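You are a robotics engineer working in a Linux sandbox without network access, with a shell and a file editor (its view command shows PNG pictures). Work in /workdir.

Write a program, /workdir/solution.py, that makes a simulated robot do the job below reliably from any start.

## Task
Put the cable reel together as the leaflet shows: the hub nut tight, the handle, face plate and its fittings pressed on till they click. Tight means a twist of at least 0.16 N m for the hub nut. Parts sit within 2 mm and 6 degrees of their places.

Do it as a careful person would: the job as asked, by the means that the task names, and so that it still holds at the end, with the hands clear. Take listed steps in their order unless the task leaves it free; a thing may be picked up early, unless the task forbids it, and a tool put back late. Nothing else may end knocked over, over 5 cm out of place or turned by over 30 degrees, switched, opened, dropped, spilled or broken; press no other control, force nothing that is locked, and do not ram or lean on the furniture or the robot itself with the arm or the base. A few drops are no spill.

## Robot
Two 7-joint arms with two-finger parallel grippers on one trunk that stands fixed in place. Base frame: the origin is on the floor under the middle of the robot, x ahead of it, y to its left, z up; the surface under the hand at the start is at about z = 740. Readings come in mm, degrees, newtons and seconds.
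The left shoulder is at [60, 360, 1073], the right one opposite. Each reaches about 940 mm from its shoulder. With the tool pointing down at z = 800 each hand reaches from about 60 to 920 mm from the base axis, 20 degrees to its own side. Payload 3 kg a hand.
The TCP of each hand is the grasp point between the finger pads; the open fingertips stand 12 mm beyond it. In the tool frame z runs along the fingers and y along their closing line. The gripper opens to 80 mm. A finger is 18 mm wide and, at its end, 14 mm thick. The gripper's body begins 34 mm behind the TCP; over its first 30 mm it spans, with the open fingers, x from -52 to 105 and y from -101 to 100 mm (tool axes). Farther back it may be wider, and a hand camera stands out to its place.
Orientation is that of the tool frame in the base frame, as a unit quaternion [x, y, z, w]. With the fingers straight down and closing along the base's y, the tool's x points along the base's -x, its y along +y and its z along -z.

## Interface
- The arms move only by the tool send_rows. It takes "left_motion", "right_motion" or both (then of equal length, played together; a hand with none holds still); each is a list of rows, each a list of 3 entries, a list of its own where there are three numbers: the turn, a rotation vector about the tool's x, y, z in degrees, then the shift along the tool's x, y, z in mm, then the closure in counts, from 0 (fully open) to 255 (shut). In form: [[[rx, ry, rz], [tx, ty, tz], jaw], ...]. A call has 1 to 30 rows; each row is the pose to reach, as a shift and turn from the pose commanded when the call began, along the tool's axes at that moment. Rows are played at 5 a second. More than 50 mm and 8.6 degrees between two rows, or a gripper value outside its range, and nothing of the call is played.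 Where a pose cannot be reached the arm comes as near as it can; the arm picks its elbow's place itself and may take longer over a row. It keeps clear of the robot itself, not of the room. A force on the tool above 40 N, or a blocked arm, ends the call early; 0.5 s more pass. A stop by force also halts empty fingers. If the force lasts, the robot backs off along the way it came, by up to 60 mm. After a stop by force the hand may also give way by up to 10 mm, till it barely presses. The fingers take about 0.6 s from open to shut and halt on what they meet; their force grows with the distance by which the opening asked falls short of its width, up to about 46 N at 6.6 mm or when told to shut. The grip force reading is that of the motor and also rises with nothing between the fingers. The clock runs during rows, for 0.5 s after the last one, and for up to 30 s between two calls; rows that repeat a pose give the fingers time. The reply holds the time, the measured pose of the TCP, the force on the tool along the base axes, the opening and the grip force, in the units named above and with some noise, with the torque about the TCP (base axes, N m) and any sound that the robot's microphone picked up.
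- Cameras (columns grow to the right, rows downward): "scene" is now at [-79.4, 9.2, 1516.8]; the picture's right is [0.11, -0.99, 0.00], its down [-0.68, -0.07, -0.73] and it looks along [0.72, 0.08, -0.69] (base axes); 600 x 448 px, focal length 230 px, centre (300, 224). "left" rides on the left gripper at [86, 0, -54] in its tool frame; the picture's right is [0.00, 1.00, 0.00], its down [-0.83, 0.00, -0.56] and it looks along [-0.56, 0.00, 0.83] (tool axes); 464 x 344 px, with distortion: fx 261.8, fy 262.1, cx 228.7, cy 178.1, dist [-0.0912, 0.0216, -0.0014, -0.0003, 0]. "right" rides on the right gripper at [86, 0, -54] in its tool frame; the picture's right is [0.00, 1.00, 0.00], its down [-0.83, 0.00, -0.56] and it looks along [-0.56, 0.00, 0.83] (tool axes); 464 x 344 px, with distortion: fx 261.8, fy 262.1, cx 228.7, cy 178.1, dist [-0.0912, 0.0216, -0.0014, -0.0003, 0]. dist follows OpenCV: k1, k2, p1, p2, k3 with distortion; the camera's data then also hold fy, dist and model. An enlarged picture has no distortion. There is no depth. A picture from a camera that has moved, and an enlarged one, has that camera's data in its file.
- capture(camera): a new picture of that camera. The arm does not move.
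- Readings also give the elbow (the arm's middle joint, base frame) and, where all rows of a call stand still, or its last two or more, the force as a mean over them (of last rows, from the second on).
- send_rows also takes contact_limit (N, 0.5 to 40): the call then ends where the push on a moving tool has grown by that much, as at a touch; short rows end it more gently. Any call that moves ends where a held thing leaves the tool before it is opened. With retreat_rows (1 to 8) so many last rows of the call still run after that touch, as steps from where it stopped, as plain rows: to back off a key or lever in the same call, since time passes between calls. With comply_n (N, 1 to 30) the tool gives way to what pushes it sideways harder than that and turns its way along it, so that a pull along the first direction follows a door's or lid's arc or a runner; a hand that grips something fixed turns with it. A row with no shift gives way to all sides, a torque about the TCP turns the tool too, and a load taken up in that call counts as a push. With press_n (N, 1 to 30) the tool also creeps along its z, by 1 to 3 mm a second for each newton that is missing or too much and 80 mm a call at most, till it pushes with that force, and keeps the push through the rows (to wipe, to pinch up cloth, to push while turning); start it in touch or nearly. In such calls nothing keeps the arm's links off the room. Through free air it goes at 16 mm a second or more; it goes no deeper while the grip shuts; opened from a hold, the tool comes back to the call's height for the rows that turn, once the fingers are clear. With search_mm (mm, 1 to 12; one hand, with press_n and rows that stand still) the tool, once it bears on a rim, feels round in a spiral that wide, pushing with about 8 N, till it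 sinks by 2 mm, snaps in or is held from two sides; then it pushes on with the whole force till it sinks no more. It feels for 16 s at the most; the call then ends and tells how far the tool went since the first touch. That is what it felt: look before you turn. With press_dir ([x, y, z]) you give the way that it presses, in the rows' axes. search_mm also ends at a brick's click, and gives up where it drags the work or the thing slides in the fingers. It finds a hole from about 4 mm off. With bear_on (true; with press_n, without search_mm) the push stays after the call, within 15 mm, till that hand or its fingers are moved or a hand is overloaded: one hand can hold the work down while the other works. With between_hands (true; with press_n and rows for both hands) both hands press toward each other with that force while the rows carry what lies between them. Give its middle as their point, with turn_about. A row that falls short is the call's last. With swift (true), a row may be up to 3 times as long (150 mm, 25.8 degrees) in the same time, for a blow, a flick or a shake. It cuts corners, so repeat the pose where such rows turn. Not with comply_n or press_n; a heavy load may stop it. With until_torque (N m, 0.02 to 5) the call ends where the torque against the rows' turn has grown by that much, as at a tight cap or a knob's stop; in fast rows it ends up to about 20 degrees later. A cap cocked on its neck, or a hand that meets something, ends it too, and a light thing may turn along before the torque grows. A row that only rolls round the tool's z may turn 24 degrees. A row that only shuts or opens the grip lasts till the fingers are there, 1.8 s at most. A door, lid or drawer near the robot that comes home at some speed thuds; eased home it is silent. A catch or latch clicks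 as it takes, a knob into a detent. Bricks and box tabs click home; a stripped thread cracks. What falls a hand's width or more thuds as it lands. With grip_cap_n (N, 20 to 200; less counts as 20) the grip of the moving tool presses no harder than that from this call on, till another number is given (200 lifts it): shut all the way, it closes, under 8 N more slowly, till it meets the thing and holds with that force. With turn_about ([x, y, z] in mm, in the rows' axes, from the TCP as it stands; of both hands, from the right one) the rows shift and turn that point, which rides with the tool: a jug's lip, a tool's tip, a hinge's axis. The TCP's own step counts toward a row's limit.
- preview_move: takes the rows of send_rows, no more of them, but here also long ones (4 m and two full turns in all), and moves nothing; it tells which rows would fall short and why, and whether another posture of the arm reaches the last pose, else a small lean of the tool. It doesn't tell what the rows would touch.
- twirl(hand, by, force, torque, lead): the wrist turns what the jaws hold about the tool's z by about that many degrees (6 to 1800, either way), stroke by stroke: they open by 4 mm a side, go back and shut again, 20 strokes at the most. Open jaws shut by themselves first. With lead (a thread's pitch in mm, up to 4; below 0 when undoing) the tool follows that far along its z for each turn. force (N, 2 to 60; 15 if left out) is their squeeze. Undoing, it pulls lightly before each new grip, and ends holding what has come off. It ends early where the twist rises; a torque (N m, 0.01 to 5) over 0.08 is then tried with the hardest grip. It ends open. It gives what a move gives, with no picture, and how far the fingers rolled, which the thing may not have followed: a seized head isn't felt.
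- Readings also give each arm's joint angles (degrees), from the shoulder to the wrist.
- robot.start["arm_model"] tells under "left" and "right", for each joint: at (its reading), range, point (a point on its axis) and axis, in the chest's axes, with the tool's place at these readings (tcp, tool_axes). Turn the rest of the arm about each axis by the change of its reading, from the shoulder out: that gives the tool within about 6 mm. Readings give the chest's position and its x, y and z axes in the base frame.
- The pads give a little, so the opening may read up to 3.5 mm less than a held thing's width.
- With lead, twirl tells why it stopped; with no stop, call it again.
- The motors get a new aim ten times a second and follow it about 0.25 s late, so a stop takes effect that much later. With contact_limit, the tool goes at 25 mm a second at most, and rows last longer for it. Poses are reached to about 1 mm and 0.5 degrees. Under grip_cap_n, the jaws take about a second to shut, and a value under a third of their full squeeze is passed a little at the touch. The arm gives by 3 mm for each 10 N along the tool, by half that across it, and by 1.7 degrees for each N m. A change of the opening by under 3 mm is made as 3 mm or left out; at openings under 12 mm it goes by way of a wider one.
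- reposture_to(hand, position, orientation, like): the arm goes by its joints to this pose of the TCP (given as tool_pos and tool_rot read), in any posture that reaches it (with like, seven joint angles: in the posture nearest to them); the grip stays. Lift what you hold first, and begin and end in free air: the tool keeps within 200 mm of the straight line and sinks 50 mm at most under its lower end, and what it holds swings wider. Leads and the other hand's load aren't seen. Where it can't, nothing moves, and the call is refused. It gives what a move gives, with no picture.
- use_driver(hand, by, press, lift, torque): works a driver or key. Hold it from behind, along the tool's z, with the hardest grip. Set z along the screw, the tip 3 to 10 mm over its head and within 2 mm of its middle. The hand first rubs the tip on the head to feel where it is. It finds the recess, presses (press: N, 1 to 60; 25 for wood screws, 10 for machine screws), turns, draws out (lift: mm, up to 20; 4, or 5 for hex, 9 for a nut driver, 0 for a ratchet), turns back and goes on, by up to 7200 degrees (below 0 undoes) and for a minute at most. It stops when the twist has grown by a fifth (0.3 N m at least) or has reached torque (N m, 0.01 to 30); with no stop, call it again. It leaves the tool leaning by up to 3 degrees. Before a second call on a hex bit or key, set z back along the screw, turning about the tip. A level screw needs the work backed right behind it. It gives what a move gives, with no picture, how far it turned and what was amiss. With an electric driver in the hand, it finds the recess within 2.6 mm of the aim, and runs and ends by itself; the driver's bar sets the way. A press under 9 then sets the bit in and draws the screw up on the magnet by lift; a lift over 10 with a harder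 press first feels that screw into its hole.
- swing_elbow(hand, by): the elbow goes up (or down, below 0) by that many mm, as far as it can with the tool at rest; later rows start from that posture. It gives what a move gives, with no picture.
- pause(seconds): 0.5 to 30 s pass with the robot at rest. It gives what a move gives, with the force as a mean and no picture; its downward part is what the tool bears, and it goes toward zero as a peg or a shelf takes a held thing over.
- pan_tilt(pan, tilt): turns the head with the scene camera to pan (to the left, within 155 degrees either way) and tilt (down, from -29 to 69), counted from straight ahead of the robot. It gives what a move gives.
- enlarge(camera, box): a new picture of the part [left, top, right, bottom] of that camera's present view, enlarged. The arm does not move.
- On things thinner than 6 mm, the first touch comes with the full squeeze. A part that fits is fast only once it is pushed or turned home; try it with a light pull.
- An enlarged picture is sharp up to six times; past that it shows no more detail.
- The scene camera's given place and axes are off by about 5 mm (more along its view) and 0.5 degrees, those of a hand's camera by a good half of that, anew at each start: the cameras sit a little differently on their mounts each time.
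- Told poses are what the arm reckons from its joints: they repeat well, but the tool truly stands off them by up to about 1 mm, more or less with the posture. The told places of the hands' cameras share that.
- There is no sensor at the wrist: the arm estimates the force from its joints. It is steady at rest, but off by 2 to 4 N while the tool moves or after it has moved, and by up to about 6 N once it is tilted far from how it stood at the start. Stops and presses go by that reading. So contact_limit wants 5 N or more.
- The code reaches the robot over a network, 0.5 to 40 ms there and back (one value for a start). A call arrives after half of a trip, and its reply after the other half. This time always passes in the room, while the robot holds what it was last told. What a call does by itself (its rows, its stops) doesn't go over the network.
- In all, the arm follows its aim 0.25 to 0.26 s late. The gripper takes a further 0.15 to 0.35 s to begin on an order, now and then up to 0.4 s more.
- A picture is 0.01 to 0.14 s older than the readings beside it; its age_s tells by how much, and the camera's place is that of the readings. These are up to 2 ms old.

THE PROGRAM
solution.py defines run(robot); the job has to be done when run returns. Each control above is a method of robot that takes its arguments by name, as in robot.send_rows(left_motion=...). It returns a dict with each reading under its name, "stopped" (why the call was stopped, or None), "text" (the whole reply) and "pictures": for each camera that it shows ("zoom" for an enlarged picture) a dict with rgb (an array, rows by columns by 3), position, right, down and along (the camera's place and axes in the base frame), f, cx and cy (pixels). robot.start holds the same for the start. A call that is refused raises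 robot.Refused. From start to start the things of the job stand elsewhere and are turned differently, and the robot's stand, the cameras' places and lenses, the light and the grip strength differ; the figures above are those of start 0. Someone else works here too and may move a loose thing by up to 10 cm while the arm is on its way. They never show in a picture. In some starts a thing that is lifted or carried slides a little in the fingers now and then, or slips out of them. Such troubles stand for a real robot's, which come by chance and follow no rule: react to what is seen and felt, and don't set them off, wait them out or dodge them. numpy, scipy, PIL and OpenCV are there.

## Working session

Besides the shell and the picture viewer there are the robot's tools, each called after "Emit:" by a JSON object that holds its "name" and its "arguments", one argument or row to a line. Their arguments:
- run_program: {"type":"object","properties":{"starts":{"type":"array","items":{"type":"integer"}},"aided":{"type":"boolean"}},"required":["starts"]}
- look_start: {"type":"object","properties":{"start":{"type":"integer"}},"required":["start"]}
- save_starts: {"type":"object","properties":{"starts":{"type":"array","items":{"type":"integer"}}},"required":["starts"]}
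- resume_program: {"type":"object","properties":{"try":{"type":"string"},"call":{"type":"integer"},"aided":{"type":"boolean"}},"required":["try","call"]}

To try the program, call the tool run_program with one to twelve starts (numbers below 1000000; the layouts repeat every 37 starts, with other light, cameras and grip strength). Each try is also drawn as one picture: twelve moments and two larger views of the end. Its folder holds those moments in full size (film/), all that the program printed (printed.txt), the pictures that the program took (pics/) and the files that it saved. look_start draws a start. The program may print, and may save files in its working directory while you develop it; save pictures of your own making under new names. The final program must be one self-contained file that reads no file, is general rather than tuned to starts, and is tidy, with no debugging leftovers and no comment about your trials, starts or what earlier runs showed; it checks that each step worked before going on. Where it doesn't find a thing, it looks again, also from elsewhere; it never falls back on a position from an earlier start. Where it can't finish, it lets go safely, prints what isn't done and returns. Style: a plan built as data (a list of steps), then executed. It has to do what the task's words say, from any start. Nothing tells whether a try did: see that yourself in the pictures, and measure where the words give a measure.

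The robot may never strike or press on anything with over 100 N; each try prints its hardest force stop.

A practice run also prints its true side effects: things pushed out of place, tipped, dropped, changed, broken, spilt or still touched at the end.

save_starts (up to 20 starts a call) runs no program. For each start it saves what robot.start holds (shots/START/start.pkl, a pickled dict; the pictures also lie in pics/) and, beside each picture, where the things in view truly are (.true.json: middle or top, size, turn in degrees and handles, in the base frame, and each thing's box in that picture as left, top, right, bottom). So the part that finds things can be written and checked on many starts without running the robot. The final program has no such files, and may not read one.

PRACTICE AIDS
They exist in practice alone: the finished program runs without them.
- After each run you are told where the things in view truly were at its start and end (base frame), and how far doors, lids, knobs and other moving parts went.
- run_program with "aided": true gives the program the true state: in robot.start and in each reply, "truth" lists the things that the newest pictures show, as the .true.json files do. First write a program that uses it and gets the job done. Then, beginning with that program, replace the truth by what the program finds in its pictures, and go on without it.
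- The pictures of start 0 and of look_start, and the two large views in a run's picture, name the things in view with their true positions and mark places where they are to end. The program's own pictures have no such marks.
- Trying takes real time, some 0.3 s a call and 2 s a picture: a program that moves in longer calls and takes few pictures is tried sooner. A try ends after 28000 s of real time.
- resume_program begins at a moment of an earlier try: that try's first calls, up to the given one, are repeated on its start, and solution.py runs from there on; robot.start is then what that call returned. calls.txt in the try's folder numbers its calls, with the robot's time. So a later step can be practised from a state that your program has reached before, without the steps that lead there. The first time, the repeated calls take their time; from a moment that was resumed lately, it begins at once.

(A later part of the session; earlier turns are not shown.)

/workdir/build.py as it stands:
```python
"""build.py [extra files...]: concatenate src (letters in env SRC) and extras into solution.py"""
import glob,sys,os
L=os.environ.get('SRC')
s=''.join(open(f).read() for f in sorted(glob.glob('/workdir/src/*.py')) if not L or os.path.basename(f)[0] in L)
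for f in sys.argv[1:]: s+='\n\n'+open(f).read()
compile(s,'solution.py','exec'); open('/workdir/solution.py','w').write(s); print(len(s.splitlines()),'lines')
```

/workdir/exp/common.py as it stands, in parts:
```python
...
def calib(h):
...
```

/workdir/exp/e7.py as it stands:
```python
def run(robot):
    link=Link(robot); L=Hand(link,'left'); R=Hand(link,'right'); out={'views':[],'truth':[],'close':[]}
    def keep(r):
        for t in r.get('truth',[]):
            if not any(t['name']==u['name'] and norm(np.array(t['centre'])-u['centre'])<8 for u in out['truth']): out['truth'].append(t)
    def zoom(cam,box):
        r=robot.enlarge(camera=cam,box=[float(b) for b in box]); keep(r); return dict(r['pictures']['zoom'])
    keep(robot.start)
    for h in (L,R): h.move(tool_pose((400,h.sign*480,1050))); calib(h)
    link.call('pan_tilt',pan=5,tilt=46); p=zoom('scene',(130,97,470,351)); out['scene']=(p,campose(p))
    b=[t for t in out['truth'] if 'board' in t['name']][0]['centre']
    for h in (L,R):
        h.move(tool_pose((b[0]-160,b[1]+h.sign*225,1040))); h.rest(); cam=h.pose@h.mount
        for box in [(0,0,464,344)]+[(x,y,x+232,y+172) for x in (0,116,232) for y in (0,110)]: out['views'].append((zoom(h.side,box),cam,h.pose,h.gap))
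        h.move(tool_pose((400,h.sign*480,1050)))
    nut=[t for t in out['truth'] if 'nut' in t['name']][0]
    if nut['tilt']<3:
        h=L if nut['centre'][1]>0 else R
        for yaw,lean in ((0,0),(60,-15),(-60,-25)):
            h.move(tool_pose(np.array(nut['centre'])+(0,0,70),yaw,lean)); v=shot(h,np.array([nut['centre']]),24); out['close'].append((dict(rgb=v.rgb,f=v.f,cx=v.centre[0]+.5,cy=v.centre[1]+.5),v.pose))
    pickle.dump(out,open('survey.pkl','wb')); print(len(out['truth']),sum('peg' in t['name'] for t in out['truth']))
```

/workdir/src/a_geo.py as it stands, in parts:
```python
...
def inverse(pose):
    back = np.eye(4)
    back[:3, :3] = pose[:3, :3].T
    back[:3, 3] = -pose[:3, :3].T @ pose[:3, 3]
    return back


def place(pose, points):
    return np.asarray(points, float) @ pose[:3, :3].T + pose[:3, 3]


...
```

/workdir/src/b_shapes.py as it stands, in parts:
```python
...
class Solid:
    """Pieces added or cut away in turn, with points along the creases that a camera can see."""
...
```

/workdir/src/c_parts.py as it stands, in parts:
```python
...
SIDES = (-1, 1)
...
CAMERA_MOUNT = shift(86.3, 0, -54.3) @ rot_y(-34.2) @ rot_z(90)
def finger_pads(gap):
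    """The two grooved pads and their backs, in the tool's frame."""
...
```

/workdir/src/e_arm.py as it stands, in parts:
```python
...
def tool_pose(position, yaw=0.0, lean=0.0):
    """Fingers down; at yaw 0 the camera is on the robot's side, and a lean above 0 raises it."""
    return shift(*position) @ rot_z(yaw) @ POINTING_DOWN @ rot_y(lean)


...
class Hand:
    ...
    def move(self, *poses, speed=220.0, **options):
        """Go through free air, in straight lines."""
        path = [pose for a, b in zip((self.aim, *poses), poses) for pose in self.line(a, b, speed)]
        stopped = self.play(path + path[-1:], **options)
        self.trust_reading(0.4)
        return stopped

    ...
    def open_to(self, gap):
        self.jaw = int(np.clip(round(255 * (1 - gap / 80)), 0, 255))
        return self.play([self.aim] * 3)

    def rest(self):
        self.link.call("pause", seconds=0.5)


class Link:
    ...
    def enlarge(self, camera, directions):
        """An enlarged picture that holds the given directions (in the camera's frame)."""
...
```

Emit:
{"name": "run_program", "arguments": {
  "starts": [0,1,2,3,4,5,6,7,8,9],
  "aided": true
}}

```text
start 0: the program ran to its end; ended at 38 s after 40 calls; force stops 0; side effects: none; picture: runs/017_start0/film.png
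truly, at the start (base frame, mm): reel shell middle [800.0, 208.0, 775.0], turned 109.0 degrees; lead guide middle [632.0, 385.0, 770.0], turned -90.0 degrees; nylon washer middle [621.0, 336.0, 753.0], turned -23.0 degrees; nylon washer middle [595.0, 251.0, 753.0], turned 37.0 degrees; winding drum middle [813.0, 456.0, 768.0], turned 0.0 degrees; carrying handle middle [637.0, 551.0, 758.0], turned -105.0 degrees; hub nut middle [594.0, 126.0, 756.0], turned -147.0 degrees; face plate middle [809.0, -79.0, 762.0], turned -90.0 degrees; socket module middle [629.0, 61.0, 761.0], turned 0.0 degrees; reset cap middle [671.0, -54.0, 754.0], turned 51.0 degrees; pilot lens middle [765.0, -207.0, 754.0], turned -88.0 degrees; winding peg middle [555.0, -120.0, 752.0], turned -163.0 degrees; winding peg middle [656.0, -118.0, 756.0], turned -39.0 degrees; winding peg middle [603.0, -227.0, 756.0], turned 155.0 degrees; grey work board middle [748.0, 170.0, 744.0], turned -90.0 degrees; lifeboat middle [725.0, -380.0, 746.0], turned -90.0 degrees
truly, at the end (base frame, mm): reel shell middle [800.0, 208.0, 775.0], turned 109.0 degrees; lead guide middle [632.0, 385.0, 770.0], turned -90.0 degrees; nylon washer middle [621.0, 336.0, 753.0], turned -23.0 degrees; nylon washer middle [595.0, 251.0, 753.0], turned 37.0 degrees; winding drum middle [813.0, 456.0, 768.0], turned 0.0 degrees; carrying handle middle [637.0, 551.0, 758.0], turned -105.0 degrees; hub nut middle [594.0, 126.0, 756.0], turned -147.0 degrees; face plate middle [809.0, -79.0, 762.0], turned -90.0 degrees; socket module middle [629.0, 61.0, 761.0], turned 0.0 degrees; reset cap middle [671.0, -54.0, 754.0], turned 51.0 degrees; winding peg middle [555.0, -120.0, 752.0], turned -163.0 degrees; winding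 peg middle [656.0, -118.0, 756.0], turned -39.0 degrees; winding peg middle [603.0, -227.0, 756.0], turned 155.0 degrees; grey work board middle [748.0, 170.0, 744.0], turned -90.0 degrees; radar mast middle [725.0, -520.0, 758.0], turned -90.0 degrees; lifeboat middle [725.0, -450.0, 746.0], turned -90.0 degrees
calib left [0.29 1.99 2.2 ] [0.11 0.03 0.  ] 0.5321691727420261
calib right [-3.51 -2.15  0.05] [-0.13  0.5  -0.15] 0.34472530049599115
18 3

start 1: the program ran to its end; ended at 21 s after 30 calls; force stops 0; side effects: none; picture: runs/017_start1/film.png
truly, at the start (base frame, mm): reel shell middle [686.0, 153.0, 775.0], turned -164.0 degrees; lead guide middle [485.0, 285.0, 770.0], turned -90.0 degrees; nylon washer middle [426.0, 228.0, 753.0], turned 28.0 degrees; nylon washer middle [433.0, 89.0, 753.0], turned 39.0 degrees; winding drum middle [697.0, 397.0, 768.0], turned 3.0 degrees; carrying handle middle [444.0, 438.0, 758.0], turned -107.0 degrees; hub nut middle [413.0, -8.0, 753.0], turned -24.0 degrees; face plate middle [660.0, -180.0, 762.0], turned -90.0 degrees; socket module middle [489.0, -96.0, 761.0], turned 44.0 degrees; reset cap middle [541.0, -185.0, 754.0], turned -63.0 degrees; pilot lens middle [470.0, -246.0, 754.0], turned 167.0 degrees; winding peg middle [411.0, -101.0, 747.0], turned 168.0 degrees; winding peg middle [592.0, -299.0, 756.0], turned 30.0 degrees; winding peg middle [487.0, -305.0, 756.0], turned 163.0 degrees; grey work board middle [600.0, 70.0, 744.0], turned -90.0 degrees; lifeboat middle [575.0, -480.0, 746.0], turned -90.0 degrees
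truly, at the end (base frame, mm): reel shell middle [686.0, 153.0, 775.0], turned -164.0 degrees; lead guide middle [485.0, 285.0, 770.0], turned -90.0 degrees; nylon washer middle [426.0, 228.0, 753.0], turned 28.0 degrees; nylon washer middle [433.0, 89.0, 753.0], turned 39.0 degrees; winding drum middle [697.0, 397.0, 768.0], turned 3.0 degrees; carrying handle middle [444.0, 438.0, 758.0], turned -107.0 degrees; hub nut middle [413.0, -8.0, 753.0], turned -24.0 degrees; face plate middle [660.0, -180.0, 762.0], turned -90.0 degrees; socket module middle [489.0, -96.0, 761.0], turned 44.0 degrees; reset cap middle [541.0, -185.0, 754.0], turned -63.0 degrees; pilot lens middle [470.0, -246.0, 754.0], turned 167.0 degrees; winding peg middle [411.0, -101.0, 747.0], turned 168.0 degrees; winding peg middle [592.0, -299.0, 756.0], turned 30.0 degrees; winding peg middle [487.0, -305.0, 756.0], turned 163.0 degrees; lifeboat middle [575.0, -480.0, 746.0], turned -90.0 degrees; lifeboat middle [575.0, -550.0, 746.0], turned -90.0 degrees
calib left [-0.6   0.39 -3.13] [-0.14  0.09  0.18] 0.4869508237082471
calib right [-0.57  2.57 -2.15] [-0.11 -0.21 -0.1 ] 0.7259011363753467
17 3

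start 2: the program ran to its end; ended at 38 s after 40 calls; force stops 0; side effects: none; picture: runs/017_start2/film.png
truly, at the start (base frame, mm): reel shell middle [800.0, 120.0, 775.0], turned -90.0 degrees; lead guide middle [609.0, 254.0, 770.0], turned 21.0 degrees; nylon washer middle [567.0, 417.0, 752.0], turned 177.0 degrees; nylon washer middle [615.0, 200.0, 753.0], turned -90.0 degrees; winding drum middle [884.0, 397.0, 768.0], turned 107.0 degrees; carrying handle middle [625.0, 498.0, 758.0], turned -5.0 degrees; hub nut middle [614.0, 22.0, 756.0], turned -111.0 degrees; face plate middle [836.0, -99.0, 762.0], turned 87.0 degrees; socket module middle [592.0, 128.0, 761.0], turned -62.0 degrees; reset cap middle [686.0, -72.0, 754.0], turned -141.0 degrees; pilot lens middle [661.0, -262.0, 754.0], turned 42.0 degrees; winding peg middle [616.0, -68.0, 756.0], turned -71.0 degrees; winding peg middle [692.0, -146.0, 756.0], turned 1.0 degrees; winding peg middle [591.0, -230.0, 756.0], turned 6.0 degrees; grey work board middle [750.0, 120.0, 744.0], turned -90.0 degrees; lifeboat middle [725.0, -430.0, 746.0], turned -90.0 degrees
truly, at the end (base frame, mm): reel shell middle [800.0, 120.0, 775.0], turned -90.0 degrees; lead guide middle [609.0, 254.0, 770.0], turned 21.0 degrees; nylon washer middle [567.0, 417.0, 752.0], turned 177.0 degrees; nylon washer middle [615.0, 200.0, 753.0], turned -90.0 degrees; winding drum middle [884.0, 397.0, 768.0], turned 107.0 degrees; carrying handle middle [625.0, 498.0, 758.0], turned -5.0 degrees; hub nut middle [614.0, 22.0, 756.0], turned -111.0 degrees; face plate middle [836.0, -99.0, 762.0], turned 87.0 degrees; socket module middle [592.0, 128.0, 761.0], turned -62.0 degrees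; reset cap middle [686.0, -72.0, 754.0], turned -141.0 degrees; pilot lens middle [661.0, -262.0, 754.0], turned 42.0 degrees; winding peg middle [616.0, -68.0, 756.0], turned -71.0 degrees; winding peg middle [692.0, -146.0, 756.0], turned 1.0 degrees; winding peg middle [591.0, -230.0, 756.0], turned 6.0 degrees; grey work board middle [750.0, 120.0, 744.0], turned -90.0 degrees; lifeboat middle [725.0, -500.0, 746.0], turned -90.0 degrees
calib left [ 0.5  -0.57  2.26] [ 0.36  0.01 -0.26] 0.5835411299090766
calib right [ 4.03 -1.61  0.68] [ 0.   -0.27  0.38] 0.3365424833125056
17 3

start 3: the program ran to its end; ended at 37 s after 40 calls; force stops 0; side effects: none; picture: runs/017_start3/film.png
truly, at the start (base frame, mm): reel shell middle [664.0, 79.0, 775.0], turned -73.0 degrees; lead guide middle [485.0, 285.0, 770.0], turned -90.0 degrees; nylon washer middle [445.0, 216.0, 753.0], turned -5.0 degrees; nylon washer middle [417.0, 109.0, 752.0], turned 95.0 degrees; winding drum middle [679.0, 371.0, 768.0], turned 18.0 degrees; carrying handle middle [512.0, 458.0, 758.0], turned 101.0 degrees; hub nut middle [461.0, 38.0, 756.0], turned 95.0 degrees; face plate middle [660.0, -180.0, 762.0], turned -90.0 degrees; socket module middle [445.0, -32.0, 761.0], turned -63.0 degrees; reset cap middle [510.0, -77.0, 754.0], turned 147.0 degrees; pilot lens middle [577.0, -317.0, 754.0], turned 80.0 degrees; winding peg middle [438.0, -175.0, 756.0], turned 164.0 degrees; winding peg middle [516.0, -284.0, 756.0], turned 165.0 degrees; winding peg middle [460.0, -284.0, 761.0], turned -90.0 degrees; lifeboat middle [575.0, -480.0, 746.0], turned -90.0 degrees; grey work board middle [600.0, 70.0, 744.0], turned -90.0 degrees
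truly, at the end (base frame, mm): reel shell middle [664.0, 79.0, 775.0], turned -73.0 degrees; nylon washer middle [417.0, 109.0, 752.0], turned 95.0 degrees; winding drum middle [679.0, 371.0, 768.0], turned 18.0 degrees; carrying handle middle [512.0, 458.0, 758.0], turned 101.0 degrees; hub nut middle [461.0, 38.0, 756.0], turned 95.0 degrees; face plate middle [660.0, -180.0, 762.0], turned -90.0 degrees; socket module middle [445.0, -32.0, 761.0], turned -63.0 degrees; reset cap middle [510.0, -77.0, 754.0], turned 147.0 degrees; pilot lens middle [577.0, -317.0, 754.0], turned 80.0 degrees; winding peg middle [438.0, -175.0, 756.0], turned 164.0 degrees; winding peg middle [516.0, -284.0, 756.0], turned 165.0 degrees; winding peg middle [460.0, -284.0, 761.0], turned -90.0 degrees; grey work board middle [600.0, 70.0, 744.0], turned -90.0 degrees; lifeboat middle [575.0, -480.0, 746.0], turned -90.0 degrees; lifeboat middle [575.0, -550.0, 746.0], turned -90.0 degrees; radar mast middle [575.0, -620.0, 758.0], turned -90.0 degrees
calib left [1.52 3.63 2.84] [-0.18  0.44 -0.18] 0.5718184063300225
calib right [-0.21 -1.13  0.03] [ 0.36 -0.01 -0.01] 0.6229258139415
17 3

start 4: the program ran to its end; ended at 38 s after 40 calls; force stops 0; side effects: none; picture: runs/017_start4/film.png
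truly, at the start (base frame, mm): reel shell middle [792.0, 104.0, 775.0], turned 5.0 degrees; lead guide middle [528.0, 335.0, 770.0], turned 173.0 degrees; nylon washer middle [524.0, 228.0, 753.0], turned 47.0 degrees; nylon washer middle [591.0, 155.0, 753.0], turned -42.0 degrees; winding drum middle [765.0, 402.0, 768.0], turned -47.0 degrees; carrying handle middle [579.0, 435.0, 758.0], turned -60.0 degrees; hub nut middle [537.0, -6.0, 756.0], turned 36.0 degrees; face plate middle [778.0, -182.0, 762.0], turned 4.0 degrees; socket module middle [578.0, -82.0, 761.0], turned 25.0 degrees; reset cap middle [615.0, -180.0, 754.0], turned -90.0 degrees; pilot lens middle [641.0, -244.0, 754.0], turned 100.0 degrees; winding peg middle [525.0, -283.0, 756.0], turned -98.0 degrees; winding peg middle [567.0, -197.0, 756.0], turned 5.0 degrees; winding peg middle [572.0, -364.0, 747.0], turned 81.0 degrees; grey work board middle [700.0, 70.0, 744.0], turned -90.0 degrees
truly, at the end (base frame, mm): reel shell middle [792.0, 104.0, 775.0], turned 5.0 degrees; lead guide middle [528.0, 335.0, 770.0], turned 173.0 degrees; nylon washer middle [524.0, 228.0, 753.0], turned 47.0 degrees; nylon washer middle [591.0, 155.0, 753.0], turned -42.0 degrees; winding drum middle [765.0, 402.0, 768.0], turned -47.0 degrees; carrying handle middle [579.0, 435.0, 758.0], turned -60.0 degrees; hub nut middle [537.0, -6.0, 756.0], turned 36.0 degrees; face plate middle [778.0, -182.0, 762.0], turned 4.0 degrees; socket module middle [578.0, -82.0, 761.0], turned 25.0 degrees; reset cap middle [615.0, -180.0, 754.0], turned -90.0 degrees; pilot lens middle [641.0, -244.0, 754.0], turned 100.0 degrees; winding peg middle [525.0, -283.0, 756.0], turned -98.0 degrees; winding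 peg middle [567.0, -197.0, 756.0], turned 5.0 degrees; winding peg middle [572.0, -364.0, 747.0], turned 81.0 degrees; grey work board middle [700.0, 70.0, 744.0], turned -90.0 degrees
calib left [0.88 1.37 1.59] [ 0.32  0.06 -0.14] 0.5631630729386307
calib right [-0.58 -0.61 -3.78] [ 0.09 -0.22  0.02] 0.6923691272987291
17 3

start 5: the program ran to its end; ended at 21 s after 30 calls; force stops 0; side effects: none; picture: runs/017_start5/film.png
truly, at the start (base frame, mm): reel shell middle [717.0, 230.0, 775.0], turned 95.0 degrees; lead guide middle [506.0, 397.0, 770.0], turned 103.0 degrees; nylon washer middle [523.0, 259.0, 753.0], turned -134.0 degrees; nylon washer middle [533.0, 132.0, 753.0], turned 66.0 degrees; winding drum middle [772.0, 456.0, 768.0], turned -55.0 degrees; carrying handle middle [538.0, 491.0, 758.0], turned 4.0 degrees; hub nut middle [463.0, 113.0, 753.0], turned 113.0 degrees; face plate middle [710.0, -80.0, 762.0], turned -90.0 degrees; socket module middle [534.0, -12.0, 761.0], turned -42.0 degrees; reset cap middle [787.0, 51.0, 754.0], turned -140.0 degrees; pilot lens middle [670.0, -200.0, 754.0], turned 36.0 degrees; winding peg middle [527.0, 65.0, 756.0], turned 11.0 degrees; winding peg middle [592.0, -217.0, 756.0], turned 4.0 degrees; winding peg middle [500.0, -217.0, 756.0], turned -30.0 degrees; lifeboat middle [625.0, -380.0, 746.0], turned -90.0 degrees; grey work board middle [650.0, 170.0, 744.0], turned -90.0 degrees
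truly, at the end (base frame, mm): reel shell middle [717.0, 230.0, 775.0], turned 95.0 degrees; lead guide middle [506.0, 397.0, 770.0], turned 103.0 degrees; nylon washer middle [523.0, 259.0, 753.0], turned -134.0 degrees; nylon washer middle [533.0, 132.0, 753.0], turned 66.0 degrees; winding drum middle [772.0, 456.0, 768.0], turned -55.0 degrees; carrying handle middle [538.0, 491.0, 758.0], turned 4.0 degrees; hub nut middle [463.0, 113.0, 753.0], turned 113.0 degrees; face plate middle [710.0, -80.0, 762.0], turned -90.0 degrees; socket module middle [534.0, -12.0, 761.0], turned -42.0 degrees; reset cap middle [787.0, 51.0, 754.0], turned -140.0 degrees; pilot lens middle [670.0, -200.0, 754.0], turned 36.0 degrees; winding peg middle [527.0, 65.0, 756.0], turned 11.0 degrees; winding peg middle [592.0, -217.0, 756.0], turned 4.0 degrees; winding peg middle [500.0, -217.0, 756.0], turned -30.0 degrees; radar mast middle [625.0, -520.0, 758.0], turned -90.0 degrees; lifeboat middle [625.0, -450.0, 746.0], turned -90.0 degrees
calib left [-0.89  1.   -1.09] [ 0.2  -0.21 -0.18] 0.5749980349523758
calib right [ 3.6  -1.12  1.22] [ 0.18 -0.03  0.34] 0.2926613583795897
18 3

start 6: the program ran to its end; ended at 21 s after 30 calls; force stops 0; side effects: none; picture: runs/017_start6/film.png
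truly, at the start (base frame, mm): reel shell middle [709.0, 124.0, 775.0], turned -150.0 degrees; lead guide middle [474.0, 234.0, 770.0], turned -165.0 degrees; nylon washer middle [479.0, 359.0, 753.0], turned 8.0 degrees; nylon washer middle [467.0, 112.0, 752.0], turned 144.0 degrees; winding drum middle [729.0, 400.0, 768.0], turned -27.0 degrees; carrying handle middle [549.0, 454.0, 758.0], turned 127.0 degrees; hub nut middle [463.0, -157.0, 753.0], turned -176.0 degrees; face plate middle [710.0, -180.0, 762.0], turned -90.0 degrees; socket module middle [485.0, -92.0, 761.0], turned -172.0 degrees; reset cap middle [621.0, -61.0, 754.0], turned 135.0 degrees; pilot lens middle [549.0, -204.0, 754.0], turned -136.0 degrees; winding peg middle [639.0, -320.0, 756.0], turned 107.0 degrees; winding peg middle [517.0, -275.0, 756.0], turned 126.0 degrees; lifeboat middle [625.0, -480.0, 746.0], turned -90.0 degrees; grey work board middle [650.0, 70.0, 744.0], turned -90.0 degrees; cabin block middle [725.0, -485.0, 747.0], turned -90.0 degrees
truly, at the end (base frame, mm): reel shell middle [709.0, 124.0, 775.0], turned -150.0 degrees; lead guide middle [474.0, 234.0, 770.0], turned -165.0 degrees; nylon washer middle [479.0, 359.0, 753.0], turned 8.0 degrees; nylon washer middle [467.0, 112.0, 752.0], turned 144.0 degrees; winding drum middle [729.0, 400.0, 768.0], turned -27.0 degrees; carrying handle middle [549.0, 454.0, 758.0], turned 127.0 degrees; hub nut middle [463.0, -157.0, 753.0], turned -176.0 degrees; face plate middle [710.0, -180.0, 762.0], turned -90.0 degrees; socket module middle [485.0, -92.0, 761.0], turned -172.0 degrees; reset cap middle [621.0, -61.0, 754.0], turned 135.0 degrees; pilot lens middle [549.0, -204.0, 754.0], turned -136.0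 degrees; winding peg middle [455.0, 53.0, 747.0], turned -172.0 degrees; winding peg middle [639.0, -320.0, 756.0], turned 107.0 degrees; winding peg middle [517.0, -275.0, 756.0], turned 126.0 degrees; lifeboat middle [625.0, -480.0, 746.0], turned -90.0 degrees; lifeboat middle [625.0, -550.0, 746.0], turned -90.0 degrees
calib left [ 0.57 -0.7  -4.96] [ 0.09 -0.01  0.08] 0.4741131711483331
calib right [1.14 0.76 2.85] [-0.03 -0.09  0.08] 0.5582927243670912
19 3

start 7: the program ran to its end; ended at 38 s after 40 calls; force stops 0; side effects: none; picture: runs/017_start7/film.png
truly, at the start (base frame, mm): reel shell middle [795.0, 87.0, 775.0], turned 97.0 degrees; lead guide middle [587.0, 296.0, 770.0], turned 77.0 degrees; nylon washer middle [524.0, 358.0, 753.0], turned 160.0 degrees; nylon washer middle [576.0, 143.0, 753.0], turned -146.0 degrees; winding drum middle [830.0, 323.0, 768.0], turned -26.0 degrees; carrying handle middle [622.0, 423.0, 758.0], turned 124.0 degrees; hub nut middle [530.0, 52.0, 756.0], turned -154.0 degrees; face plate middle [760.0, -180.0, 762.0], turned -90.0 degrees; socket module middle [582.0, -76.0, 761.0], turned 167.0 degrees; reset cap middle [615.0, -180.0, 754.0], turned -90.0 degrees; pilot lens middle [637.0, -216.0, 754.0], turned 8.0 degrees; winding peg middle [513.0, -195.0, 747.0], turned 180.0 degrees; winding peg middle [585.0, -234.0, 756.0], turned -29.0 degrees; winding peg middle [588.0, -306.0, 756.0], turned -10.0 degrees; grey work board middle [700.0, 70.0, 744.0], turned -90.0 degrees; lifeboat middle [675.0, -480.0, 746.0], turned -90.0 degrees
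truly, at the end (base frame, mm): reel shell middle [795.0, 87.0, 775.0], turned 97.0 degrees; lead guide middle [587.0, 296.0, 770.0], turned 77.0 degrees; nylon washer middle [524.0, 358.0, 753.0], turned 160.0 degrees; nylon washer middle [576.0, 143.0, 753.0], turned -146.0 degrees; winding drum middle [830.0, 323.0, 768.0], turned -26.0 degrees; carrying handle middle [622.0, 423.0, 758.0], turned 124.0 degrees; hub nut middle [530.0, 52.0, 756.0], turned -154.0 degrees; face plate middle [760.0, -180.0, 762.0], turned -90.0 degrees; socket module middle [582.0, -76.0, 761.0], turned 167.0 degrees; reset cap middle [615.0, -180.0, 754.0], turned -90.0 degrees; pilot lens middle [637.0, -216.0, 754.0], turned 8.0 degrees; winding peg middle [513.0, -195.0, 747.0], turned 180.0 degrees; winding peg middle [585.0, -234.0, 756.0], turned -29.0 degrees; winding peg middle [588.0, -306.0, 756.0], turned -10.0 degrees; grey work board middle [700.0, 70.0, 744.0], turned -90.0 degrees; lifeboat middle [675.0, -480.0, 746.0], turned -90.0 degrees
calib left [-1.54 -2.38  0.8 ] [ 0.12  0.41 -0.05] 0.6225155689438863
calib right [ 1.71  0.21 -1.11] [ 0.04 -0.11 -0.04] 0.4926346255220828
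17 3

start 8: the program ran to its end; ended at 37 s after 40 calls; force stops 0; side effects: none; picture: runs/017_start8/film.png
truly, at the start (base frame, mm): reel shell middle [698.0, 64.0, 775.0], turned -2.0 degrees; lead guide middle [456.0, 218.0, 770.0], turned -66.0 degrees; nylon washer middle [431.0, 145.0, 753.0], turned 76.0 degrees; nylon washer middle [473.0, 89.0, 753.0], turned -91.0 degrees; winding drum middle [747.0, 298.0, 768.0], turned -171.0 degrees; carrying handle middle [477.0, 336.0, 758.0], turned -57.0 degrees; hub nut middle [437.0, 6.0, 756.0], turned 24.0 degrees; face plate middle [661.0, -244.0, 762.0], turned -91.0 degrees; socket module middle [458.0, -125.0, 761.0], turned 50.0 degrees; reset cap middle [504.0, -234.0, 754.0], turned 99.0 degrees; pilot lens middle [576.0, -360.0, 754.0], turned 81.0 degrees; winding peg middle [423.0, -380.0, 756.0], turned 138.0 degrees; winding peg middle [513.0, -342.0, 756.0], turned -171.0 degrees; winding peg middle [458.0, -373.0, 756.0], turned 88.0 degrees; grey work board middle [606.0, 7.0, 744.0], turned -91.0 degrees; lifeboat middle [575.0, -530.0, 746.0], turned -90.0 degrees
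truly, at the end (base frame, mm): reel shell middle [698.0, 64.0, 775.0], turned -2.0 degrees; lead guide middle [456.0, 218.0, 770.0], turned -66.0 degrees; nylon washer middle [473.0, 89.0, 753.0], turned -91.0 degrees; winding drum middle [747.0, 298.0, 768.0], turned -171.0 degrees; carrying handle middle [477.0, 336.0, 758.0], turned -57.0 degrees; hub nut middle [437.0, 6.0, 756.0], turned 24.0 degrees; face plate middle [661.0, -244.0, 762.0], turned -91.0 degrees; socket module middle [458.0, -125.0, 761.0], turned 50.0 degrees; reset cap middle [504.0, -234.0, 754.0], turned 99.0 degrees; pilot lens middle [576.0, -360.0, 754.0], turned 81.0 degrees; winding peg middle [423.0, -380.0, 756.0], turned 138.0 degrees; winding peg middle [513.0, -342.0, 756.0], turned -171.0 degrees; winding peg middle [458.0, -373.0, 756.0], turned 88.0 degrees; grey work board middle [606.0, 7.0, 744.0], turned -91.0 degrees; lifeboat middle [575.0, -530.0, 746.0], turned -90.0 degrees; lifeboat middle [575.0, -600.0, 746.0], turned -90.0 degrees
calib left [0.86 2.83 2.73] [-0.02  0.43  0.17] 0.4852385767198247
calib right [-4.6  4.4 -0.7] [-0.15  0.55 -0.07] 0.22100957779940952
17 3

start 9: the program ran to its end; ended at 37 s after 40 calls; force stops 0; side effects: none; picture: runs/017_start9/film.png
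truly, at the start (base frame, mm): reel shell middle [651.0, -30.0, 775.0], turned -90.0 degrees; lead guide middle [472.0, 112.0, 770.0], turned 40.0 degrees; nylon washer middle [422.0, 274.0, 753.0], turned 127.0 degrees; nylon washer middle [429.0, -51.0, 753.0], turned 64.0 degrees; winding drum middle [708.0, 221.0, 768.0], turned 19.0 degrees; carrying handle middle [529.0, 340.0, 758.0], turned -77.0 degrees; hub nut middle [426.0, 46.0, 756.0], turned 84.0 degrees; face plate middle [709.0, -294.0, 762.0], turned 173.0 degrees; socket module middle [446.0, -239.0, 761.0], turned 125.0 degrees; reset cap middle [693.0, -164.0, 754.0], turned -80.0 degrees; pilot lens middle [528.0, -429.0, 754.0], turned -35.0 degrees; winding peg middle [408.0, -177.0, 747.0], turned -179.0 degrees; winding peg middle [569.0, -418.0, 756.0], turned 20.0 degrees; winding peg middle [465.0, -456.0, 747.0], turned 135.0 degrees; grey work board middle [600.0, -30.0, 744.0], turned -90.0 degrees; lifeboat middle [575.0, -580.0, 746.0], turned -90.0 degrees
truly, at the end (base frame, mm): reel shell middle [651.0, -30.0, 775.0], turned -90.0 degrees; lead guide middle [472.0, 112.0, 770.0], turned 40.0 degrees; nylon washer middle [422.0, 274.0, 753.0], turned 127.0 degrees; nylon washer middle [429.0, -51.0, 753.0], turned 64.0 degrees; winding drum middle [708.0, 221.0, 768.0], turned 19.0 degrees; carrying handle middle [529.0, 340.0, 758.0], turned -77.0 degrees; hub nut middle [426.0, 46.0, 756.0], turned 84.0 degrees; face plate middle [709.0, -294.0, 762.0], turned 173.0 degrees; socket module middle [446.0, -239.0, 761.0], turned 125.0 degrees; reset cap middle [693.0, -164.0, 754.0], turned -80.0 degrees; pilot lens middle [528.0, -429.0, 754.0], turned -35.0 degrees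; winding peg middle [408.0, -177.0, 747.0], turned -179.0 degrees; winding peg middle [569.0, -418.0, 756.0], turned 20.0 degrees; winding peg middle [465.0, -456.0, 747.0], turned 135.0 degrees; grey work board middle [600.0, -30.0, 744.0], turned -90.0 degrees; lifeboat middle [575.0, -580.0, 746.0], turned -90.0 degrees
calib left [-1.08  0.83 -4.51] [ 0.08 -0.03  0.12] 0.4806317585679032
calib right [-0.58 -3.59  0.09] [-0.07 -0.19  0.31] 0.331394543467772
17 3
```

```bash
cd /workdir && python - <<'E'
s=open('exp/e7.py').read()
s=s.replace("for h in (L,R): h.move(tool_pose((400,h.sign*480,1050))); calib(h)","""out['cal']=[]
    def calpics(h):
        S=Solid(finger_pads(h.gap),0.7); ps=[]
        for s in SIDES:
            loc=place(inverse(CAMERA_MOUNT),S.creases[S.creases[:,1]*s>0,:3]); ps.append(dict(link.enlarge(h.side,np.vstack([loc+(9,9,0),loc-(9,9,0)]))))
        out['cal'].append((h.side,h.gap,ps))
    for h in (L,R): h.move(tool_pose((400,h.sign*480,1050))); calpics(h); calib(h)""")
s=s.replace("        h.move(tool_pose((400,h.sign*480,1050)))\n    nut","        h.open_to(40); h.move(tool_pose((b[0]-120,b[1]+h.sign*150,900),h.sign*-90)); h.rest(); calpics(h); h.open_to(80); h.move(tool_pose((400,h.sign*480,1050)))\n    nut").replace("if nut['tilt']<3:","if False:").replace("print(len(out['truth']),sum('peg' in t['name'] for t in out['truth']))","pass")
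open('exp/e7.py','w').write(s)
E
python build.py exp/common.py exp/e7.py
```

```text
652 lines
```

Emit:
{"name": "run_program", "arguments": {
  "starts": [10,12,13,15,17,19,8],
  "aided": true
}}

```text
start 10: the program ran to its end; ended at 40 s after 46 calls; force stops 0; side effects: none; picture: runs/018_start10/film.png
truly, at the start (base frame, mm): reel shell middle [801.0, 170.0, 775.0], turned -90.0 degrees; lead guide middle [635.0, 385.0, 770.0], turned -90.0 degrees; nylon washer middle [615.0, 320.0, 753.0], turned -90.0 degrees; nylon washer middle [639.0, 251.0, 753.0], turned -143.0 degrees; winding drum middle [864.0, 463.0, 768.0], turned -172.0 degrees; carrying handle middle [634.0, 469.0, 758.0], turned -144.0 degrees; hub nut middle [609.0, 144.0, 756.0], turned 65.0 degrees; face plate middle [859.0, -79.0, 762.0], turned -95.0 degrees; socket module middle [630.0, 5.0, 761.0], turned -90.0 degrees; reset cap middle [715.0, 39.0, 754.0], turned -150.0 degrees; pilot lens middle [732.0, -175.0, 754.0], turned 173.0 degrees; winding peg middle [564.0, -89.0, 753.0], turned -177.0 degrees; winding peg middle [610.0, -132.0, 761.0], turned -90.0 degrees; winding peg middle [638.0, -178.0, 756.0], turned 60.0 degrees; grey work board middle [750.0, 170.0, 744.0], turned -90.0 degrees; lifeboat middle [725.0, -380.0, 746.0], turned -90.0 degrees
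truly, at the end (base frame, mm): reel shell middle [801.0, 170.0, 775.0], turned -90.0 degrees; lead guide middle [635.0, 385.0, 770.0], turned -90.0 degrees; nylon washer middle [615.0, 320.0, 753.0], turned -90.0 degrees; nylon washer middle [639.0, 251.0, 753.0], turned -143.0 degrees; winding drum middle [864.0, 463.0, 768.0], turned -172.0 degrees; carrying handle middle [634.0, 469.0, 758.0], turned -144.0 degrees; hub nut middle [609.0, 144.0, 756.0], turned 65.0 degrees; face plate middle [859.0, -79.0, 762.0], turned -95.0 degrees; socket module middle [630.0, 5.0, 761.0], turned -90.0 degrees; reset cap middle [715.0, 39.0, 754.0], turned -150.0 degrees; pilot lens middle [732.0, -175.0, 754.0], turned 173.0 degrees; winding peg middle [564.0, -89.0, 753.0], turned -177.0 degrees; winding peg middle [610.0, -132.0, 761.0], turned -90.0 degrees; winding peg middle [638.0, -178.0, 756.0], turned 60.0 degrees; radar mast middle [725.0, -520.0, 758.0], turned -90.0 degrees; lifeboat middle [725.0, -450.0, 746.0], turned -90.0 degrees
calib left [-1.82 -0.74  1.71] [ 0.02  0.21 -0.3 ] 0.6329494434577785
calib right [-0.64 -1.43 -3.87] [0.02 0.17 0.22] 0.7119804327251478

start 12: the program ran to its end; ended at 40 s after 46 calls; force stops 0; side effects: none; picture: runs/018_start12/film.png
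truly, at the start (base frame, mm): reel shell middle [601.0, 120.0, 775.0], turned -90.0 degrees; lead guide middle [383.0, 341.0, 770.0], turned -78.0 degrees; nylon washer middle [366.0, 493.0, 752.0], turned -82.0 degrees; nylon washer middle [382.0, 158.0, 753.0], turned -109.0 degrees; winding drum middle [607.0, 441.0, 768.0], turned -15.0 degrees; carrying handle middle [407.0, 431.0, 758.0], turned -3.0 degrees; hub nut middle [394.0, -140.0, 756.0], turned -174.0 degrees; face plate middle [623.0, -124.0, 762.0], turned -118.0 degrees; socket module middle [430.0, -45.0, 761.0], turned -90.0 degrees; reset cap middle [465.0, -130.0, 754.0], turned -90.0 degrees; pilot lens middle [465.0, -185.0, 754.0], turned -90.0 degrees; winding peg middle [478.0, -298.0, 747.0], turned 50.0 degrees; winding peg middle [396.0, -303.0, 747.0], turned 143.0 degrees; grey work board middle [550.0, 120.0, 744.0], turned -90.0 degrees; lifeboat middle [525.0, -430.0, 746.0], turned -90.0 degrees; cabin block middle [625.0, -435.0, 747.0], turned -90.0 degrees
truly, at the end (base frame, mm): reel shell middle [601.0, 120.0, 775.0], turned -90.0 degrees; lead guide middle [383.0, 341.0, 770.0], turned -78.0 degrees; nylon washer middle [366.0, 493.0, 752.0], turned -82.0 degrees; nylon washer middle [382.0, 158.0, 753.0], turned -109.0 degrees; winding drum middle [607.0, 441.0, 768.0], turned -15.0 degrees; carrying handle middle [407.0, 431.0, 758.0], turned -3.0 degrees; hub nut middle [394.0, -140.0, 756.0], turned -174.0 degrees; face plate middle [623.0, -124.0, 762.0], turned -118.0 degrees; socket module middle [430.0, -45.0, 761.0], turned -90.0 degrees; reset cap middle [465.0, -130.0, 754.0], turned -90.0 degrees; pilot lens middle [465.0, -185.0, 754.0], turned -90.0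 degrees; winding peg middle [359.0, -204.0, 747.0], turned -175.0 degrees; winding peg middle [478.0, -298.0, 747.0], turned 50.0 degrees; winding peg middle [396.0, -303.0, 747.0], turned 143.0 degrees; lifeboat middle [525.0, -500.0, 746.0], turned -90.0 degrees; lifeboat middle [525.0, -430.0, 746.0], turned -90.0 degrees
calib left [0.73 1.58 2.6 ] [ 0.19  0.01 -0.15] 0.6012380008168361
calib right [ 1.46 -4.28  1.98] [ 0.1  -0.23  0.28] 0.6752914525996487

start 13: the program ran to its end; ended at 40 s after 46 calls; force stops 0; side effects: none; picture: runs/018_start13/film.png
truly, at the start (base frame, mm): reel shell middle [751.0, 118.0, 775.0], turned -126.0 degrees; lead guide middle [504.0, 222.0, 770.0], turned 0.0 degrees; nylon washer middle [474.0, 325.0, 753.0], turned -127.0 degrees; nylon washer middle [513.0, -28.0, 753.0], turned -109.0 degrees; winding drum middle [743.0, 452.0, 768.0], turned 139.0 degrees; carrying handle middle [562.0, 476.0, 758.0], turned -77.0 degrees; hub nut middle [463.0, 46.0, 753.0], turned 90.0 degrees; face plate middle [710.0, -130.0, 762.0], turned -90.0 degrees; socket module middle [541.0, 65.0, 761.0], turned -117.0 degrees; reset cap middle [584.0, -38.0, 754.0], turned -39.0 degrees; pilot lens middle [514.0, -199.0, 754.0], turned 17.0 degrees; winding peg middle [460.0, -90.0, 751.0], turned 152.0 degrees; winding peg middle [523.0, -165.0, 756.0], turned 22.0 degrees; winding peg middle [504.0, -306.0, 747.0], turned -27.0 degrees; grey work board middle [650.0, 120.0, 744.0], turned -90.0 degrees; lifeboat middle [625.0, -430.0, 746.0], turned -90.0 degrees
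truly, at the end (base frame, mm): reel shell middle [751.0, 118.0, 775.0], turned -126.0 degrees; lead guide middle [504.0, 222.0, 770.0], turned 0.0 degrees; nylon washer middle [474.0, 325.0, 753.0], turned -127.0 degrees; nylon washer middle [513.0, -28.0, 753.0], turned -109.0 degrees; winding drum middle [743.0, 452.0, 768.0], turned 139.0 degrees; carrying handle middle [562.0, 476.0, 758.0], turned -77.0 degrees; hub nut middle [463.0, 46.0, 753.0], turned 90.0 degrees; face plate middle [710.0, -130.0, 762.0], turned -90.0 degrees; socket module middle [541.0, 65.0, 761.0], turned -117.0 degrees; reset cap middle [584.0, -38.0, 754.0], turned -39.0 degrees; pilot lens middle [514.0, -199.0, 754.0], turned 17.0 degrees; winding peg middle [523.0, -165.0, 756.0], turned 22.0 degrees; winding peg middle [504.0, -306.0, 747.0], turned -27.0 degrees; lifeboat middle [625.0, -500.0, 746.0], turned -90.0 degrees; lifeboat middle [625.0, -430.0, 746.0], turned -90.0 degrees; radar mast middle [625.0, -570.0, 758.0], turned -90.0 degrees
calib left [ 0.31 -2.1  -3.79] [ 0.03  0.32 -0.17] 0.44808591686945465
calib right [-0.16  2.87 -2.43] [ 0.22 -0.04  0.02] 0.6279543383392169

start 15: the program ran to its end; ended at 39 s after 46 calls; force stops 0; side effects: none; picture: runs/018_start15/film.png
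truly, at the start (base frame, mm): reel shell middle [784.0, 12.0, 775.0], turned -60.0 degrees; lead guide middle [582.0, 58.0, 770.0], turned 176.0 degrees; nylon washer middle [528.0, 117.0, 753.0], turned -42.0 degrees; nylon washer middle [521.0, 51.0, 753.0], turned 21.0 degrees; winding drum middle [778.0, 282.0, 768.0], turned 48.0 degrees; carrying handle middle [586.0, 354.0, 758.0], turned -73.0 degrees; hub nut middle [540.0, -70.0, 756.0], turned 29.0 degrees; face plate middle [784.0, -251.0, 762.0], turned 4.0 degrees; socket module middle [540.0, -185.0, 761.0], turned -104.0 degrees; reset cap middle [635.0, -271.0, 754.0], turned -150.0 degrees; pilot lens middle [611.0, -416.0, 754.0], turned 139.0 degrees; winding peg middle [552.0, -116.0, 756.0], turned -89.0 degrees; winding peg middle [626.0, -367.0, 756.0], turned 20.0 degrees; winding peg middle [574.0, -456.0, 747.0], turned -31.0 degrees; lifeboat middle [675.0, -580.0, 746.0], turned -90.0 degrees; grey work board middle [700.0, -30.0, 744.0], turned -90.0 degrees
truly, at the end (base frame, mm): reel shell middle [784.0, 12.0, 775.0], turned -60.0 degrees; lead guide middle [582.0, 58.0, 770.0], turned 176.0 degrees; nylon washer middle [528.0, 117.0, 753.0], turned -42.0 degrees; nylon washer middle [521.0, 51.0, 753.0], turned 21.0 degrees; winding drum middle [778.0, 282.0, 768.0], turned 48.0 degrees; carrying handle middle [586.0, 354.0, 758.0], turned -73.0 degrees; hub nut middle [540.0, -70.0, 756.0], turned 29.0 degrees; face plate middle [784.0, -251.0, 762.0], turned 4.0 degrees; socket module middle [540.0, -185.0, 761.0], turned -104.0 degrees; reset cap middle [635.0, -271.0, 754.0], turned -150.0 degrees; pilot lens middle [611.0, -416.0, 754.0], turned 139.0 degrees; winding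 peg middle [552.0, -116.0, 756.0], turned -89.0 degrees; winding peg middle [626.0, -367.0, 756.0], turned 20.0 degrees; winding peg middle [574.0, -456.0, 747.0], turned -31.0 degrees; lifeboat middle [675.0, -580.0, 746.0], turned -90.0 degrees; lifeboat middle [675.0, -650.0, 746.0], turned -90.0 degrees
calib left [ 0.12 -1.49 -1.04] [ 0.13  0.3  -0.03] 0.6038185175523095
calib right [ 4.71 -4.65  0.89] [-0.12  0.16  0.4 ] 0.20888776168170908

start 17: the program ran to its end; ended at 40 s after 46 calls; force stops 0; side effects: none; picture: runs/018_start17/film.png
truly, at the start (base frame, mm): reel shell middle [751.0, -30.0, 775.0], turned -90.0 degrees; lead guide middle [554.0, 112.0, 770.0], turned -95.0 degrees; nylon washer middle [567.0, 68.0, 753.0], turned -9.0 degrees; nylon washer middle [522.0, -24.0, 753.0], turned -59.0 degrees; winding drum middle [739.0, 248.0, 768.0], turned 113.0 degrees; carrying handle middle [549.0, 301.0, 758.0], turned -75.0 degrees; hub nut middle [556.0, -91.0, 756.0], turned -23.0 degrees; face plate middle [743.0, -238.0, 762.0], turned 0.0 degrees; socket module middle [549.0, -287.0, 761.0], turned -74.0 degrees; reset cap middle [615.0, -280.0, 754.0], turned -90.0 degrees; pilot lens middle [769.0, -382.0, 754.0], turned 75.0 degrees; winding peg middle [528.0, -404.0, 756.0], turned 1.0 degrees; winding peg middle [670.0, -419.0, 756.0], turned -74.0 degrees; winding peg middle [604.0, -443.0, 747.0], turned -72.0 degrees; grey work board middle [700.0, -30.0, 744.0], turned -90.0 degrees
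truly, at the end (base frame, mm): reel shell middle [751.0, -30.0, 775.0], turned -90.0 degrees; lead guide middle [554.0, 112.0, 770.0], turned -95.0 degrees; nylon washer middle [567.0, 68.0, 753.0], turned -9.0 degrees; nylon washer middle [522.0, -24.0, 753.0], turned -59.0 degrees; winding drum middle [739.0, 248.0, 768.0], turned 113.0 degrees; carrying handle middle [549.0, 301.0, 758.0], turned -75.0 degrees; hub nut middle [556.0, -91.0, 756.0], turned -23.0 degrees; face plate middle [743.0, -238.0, 762.0], turned 0.0 degrees; socket module middle [549.0, -287.0, 761.0], turned -74.0 degrees; reset cap middle [615.0, -280.0, 754.0], turned -90.0 degrees; pilot lens middle [769.0, -382.0, 754.0], turned 75.0 degrees; winding peg middle [528.0, -404.0, 756.0], turned 1.0 degrees; winding peg middle [670.0, -419.0, 756.0], turned -74.0 degrees; winding peg middle [604.0, -443.0, 747.0], turned -72.0 degrees; lifeboat middle [675.0, -580.0, 746.0], turned -90.0 degrees; lifeboat middle [675.0, -650.0, 746.0], turned -90.0 degrees
calib left [4.42 1.96 0.12] [ 0.26 -0.11  0.04] 0.16808033019875698
calib right [-2.19  0.93 -2.36] [ 0.2  -0.21 -0.18] 0.6449633324886842

start 19: the program ran to its end; ended at 41 s after 46 calls; force stops 0; side effects: none; picture: runs/018_start19/film.png
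truly, at the start (base frame, mm): reel shell middle [819.0, 93.0, 775.0], turned -110.0 degrees; lead guide middle [592.0, 248.0, 770.0], turned 84.0 degrees; nylon washer middle [579.0, 177.0, 753.0], turned -43.0 degrees; nylon washer middle [605.0, -32.0, 753.0], turned 176.0 degrees; winding drum middle [805.0, 407.0, 768.0], turned -53.0 degrees; carrying handle middle [628.0, 438.0, 758.0], turned -82.0 degrees; hub nut middle [619.0, 41.0, 756.0], turned 82.0 degrees; face plate middle [844.0, -161.0, 762.0], turned 168.0 degrees; socket module middle [606.0, -110.0, 761.0], turned 127.0 degrees; reset cap middle [700.0, -62.0, 754.0], turned 72.0 degrees; pilot lens middle [758.0, -314.0, 754.0], turned 153.0 degrees; winding peg middle [558.0, -260.0, 751.0], turned 140.0 degrees; winding peg middle [671.0, -338.0, 747.0], turned -93.0 degrees; winding peg middle [623.0, -260.0, 756.0], turned 68.0 degrees; grey work board middle [750.0, 70.0, 744.0], turned -90.0 degrees
truly, at the end (base frame, mm): reel shell middle [819.0, 93.0, 775.0], turned -110.0 degrees; lead guide middle [592.0, 248.0, 770.0], turned 84.0 degrees; nylon washer middle [579.0, 177.0, 753.0], turned -43.0 degrees; nylon washer middle [605.0, -32.0, 753.0], turned 176.0 degrees; winding drum middle [805.0, 407.0, 768.0], turned -53.0 degrees; carrying handle middle [628.0, 438.0, 758.0], turned -82.0 degrees; hub nut middle [619.0, 41.0, 756.0], turned 82.0 degrees; face plate middle [844.0, -161.0, 762.0], turned 168.0 degrees; socket module middle [606.0, -110.0, 761.0], turned 127.0 degrees; reset cap middle [700.0, -62.0, 754.0], turned 72.0 degrees; pilot lens middle [758.0, -314.0, 754.0], turned 153.0 degrees; winding peg middle [558.0, -260.0, 751.0], turned 140.0 degrees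; winding peg middle [671.0, -338.0, 747.0], turned -93.0 degrees; winding peg middle [623.0, -260.0, 756.0], turned 68.0 degrees; lifeboat middle [725.0, -480.0, 746.0], turned -90.0 degrees; lifeboat middle [725.0, -550.0, 746.0], turned -90.0 degrees
calib left [-1.28  0.83 -4.66] [0.29 0.26 0.03] 0.4220814069596609
calib right [ 0.38 -2.63 -5.11] [ 0.3  -0.1   0.35] 0.5208629270002851

start 8: the program ran to its end; ended at 39 s after 46 calls; force stops 0; side effects: none; picture: runs/018_start8/film.png
truly, at the start (base frame, mm): reel shell middle [698.0, 64.0, 775.0], turned -2.0 degrees; lead guide middle [456.0, 218.0, 770.0], turned -66.0 degrees; nylon washer middle [431.0, 145.0, 753.0], turned 76.0 degrees; nylon washer middle [473.0, 89.0, 753.0], turned -91.0 degrees; winding drum middle [747.0, 298.0, 768.0], turned -171.0 degrees; carrying handle middle [477.0, 336.0, 758.0], turned -57.0 degrees; hub nut middle [437.0, 6.0, 756.0], turned 24.0 degrees; face plate middle [661.0, -244.0, 762.0], turned -91.0 degrees; socket module middle [458.0, -125.0, 761.0], turned 50.0 degrees; reset cap middle [504.0, -234.0, 754.0], turned 99.0 degrees; pilot lens middle [576.0, -360.0, 754.0], turned 81.0 degrees; winding peg middle [423.0, -380.0, 756.0], turned 138.0 degrees; winding peg middle [513.0, -342.0, 756.0], turned -171.0 degrees; winding peg middle [458.0, -373.0, 756.0], turned 88.0 degrees; grey work board middle [606.0, 7.0, 744.0], turned -91.0 degrees; lifeboat middle [575.0, -530.0, 746.0], turned -90.0 degrees
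truly, at the end (base frame, mm): reel shell middle [698.0, 64.0, 775.0], turned -2.0 degrees; lead guide middle [456.0, 218.0, 770.0], turned -66.0 degrees; nylon washer middle [431.0, 145.0, 753.0], turned 76.0 degrees; nylon washer middle [473.0, 89.0, 753.0], turned -91.0 degrees; winding drum middle [747.0, 298.0, 768.0], turned -171.0 degrees; carrying handle middle [477.0, 336.0, 758.0], turned -57.0 degrees; hub nut middle [437.0, 6.0, 756.0], turned 24.0 degrees; face plate middle [661.0, -244.0, 762.0], turned -91.0 degrees; socket module middle [458.0, -125.0, 761.0], turned 50.0 degrees; reset cap middle [504.0, -234.0, 754.0], turned 99.0 degrees; pilot lens middle [576.0, -360.0, 754.0], turned 81.0 degrees; winding peg middle [423.0, -380.0, 756.0], turned 138.0 degrees; winding peg middle [513.0, -342.0, 756.0], turned -171.0 degrees; winding peg middle [458.0, -373.0, 756.0], turned 88.0 degrees; lifeboat middle [575.0, -530.0, 746.0], turned -90.0 degrees; lifeboat middle [575.0, -600.0, 746.0], turned -90.0 degrees
calib left [0.83 2.83 2.73] [-0.02  0.44  0.16] 0.47267288720621614
calib right [-4.6   4.34 -0.68] [-0.17  0.55 -0.07] 0.22446887688529193
```

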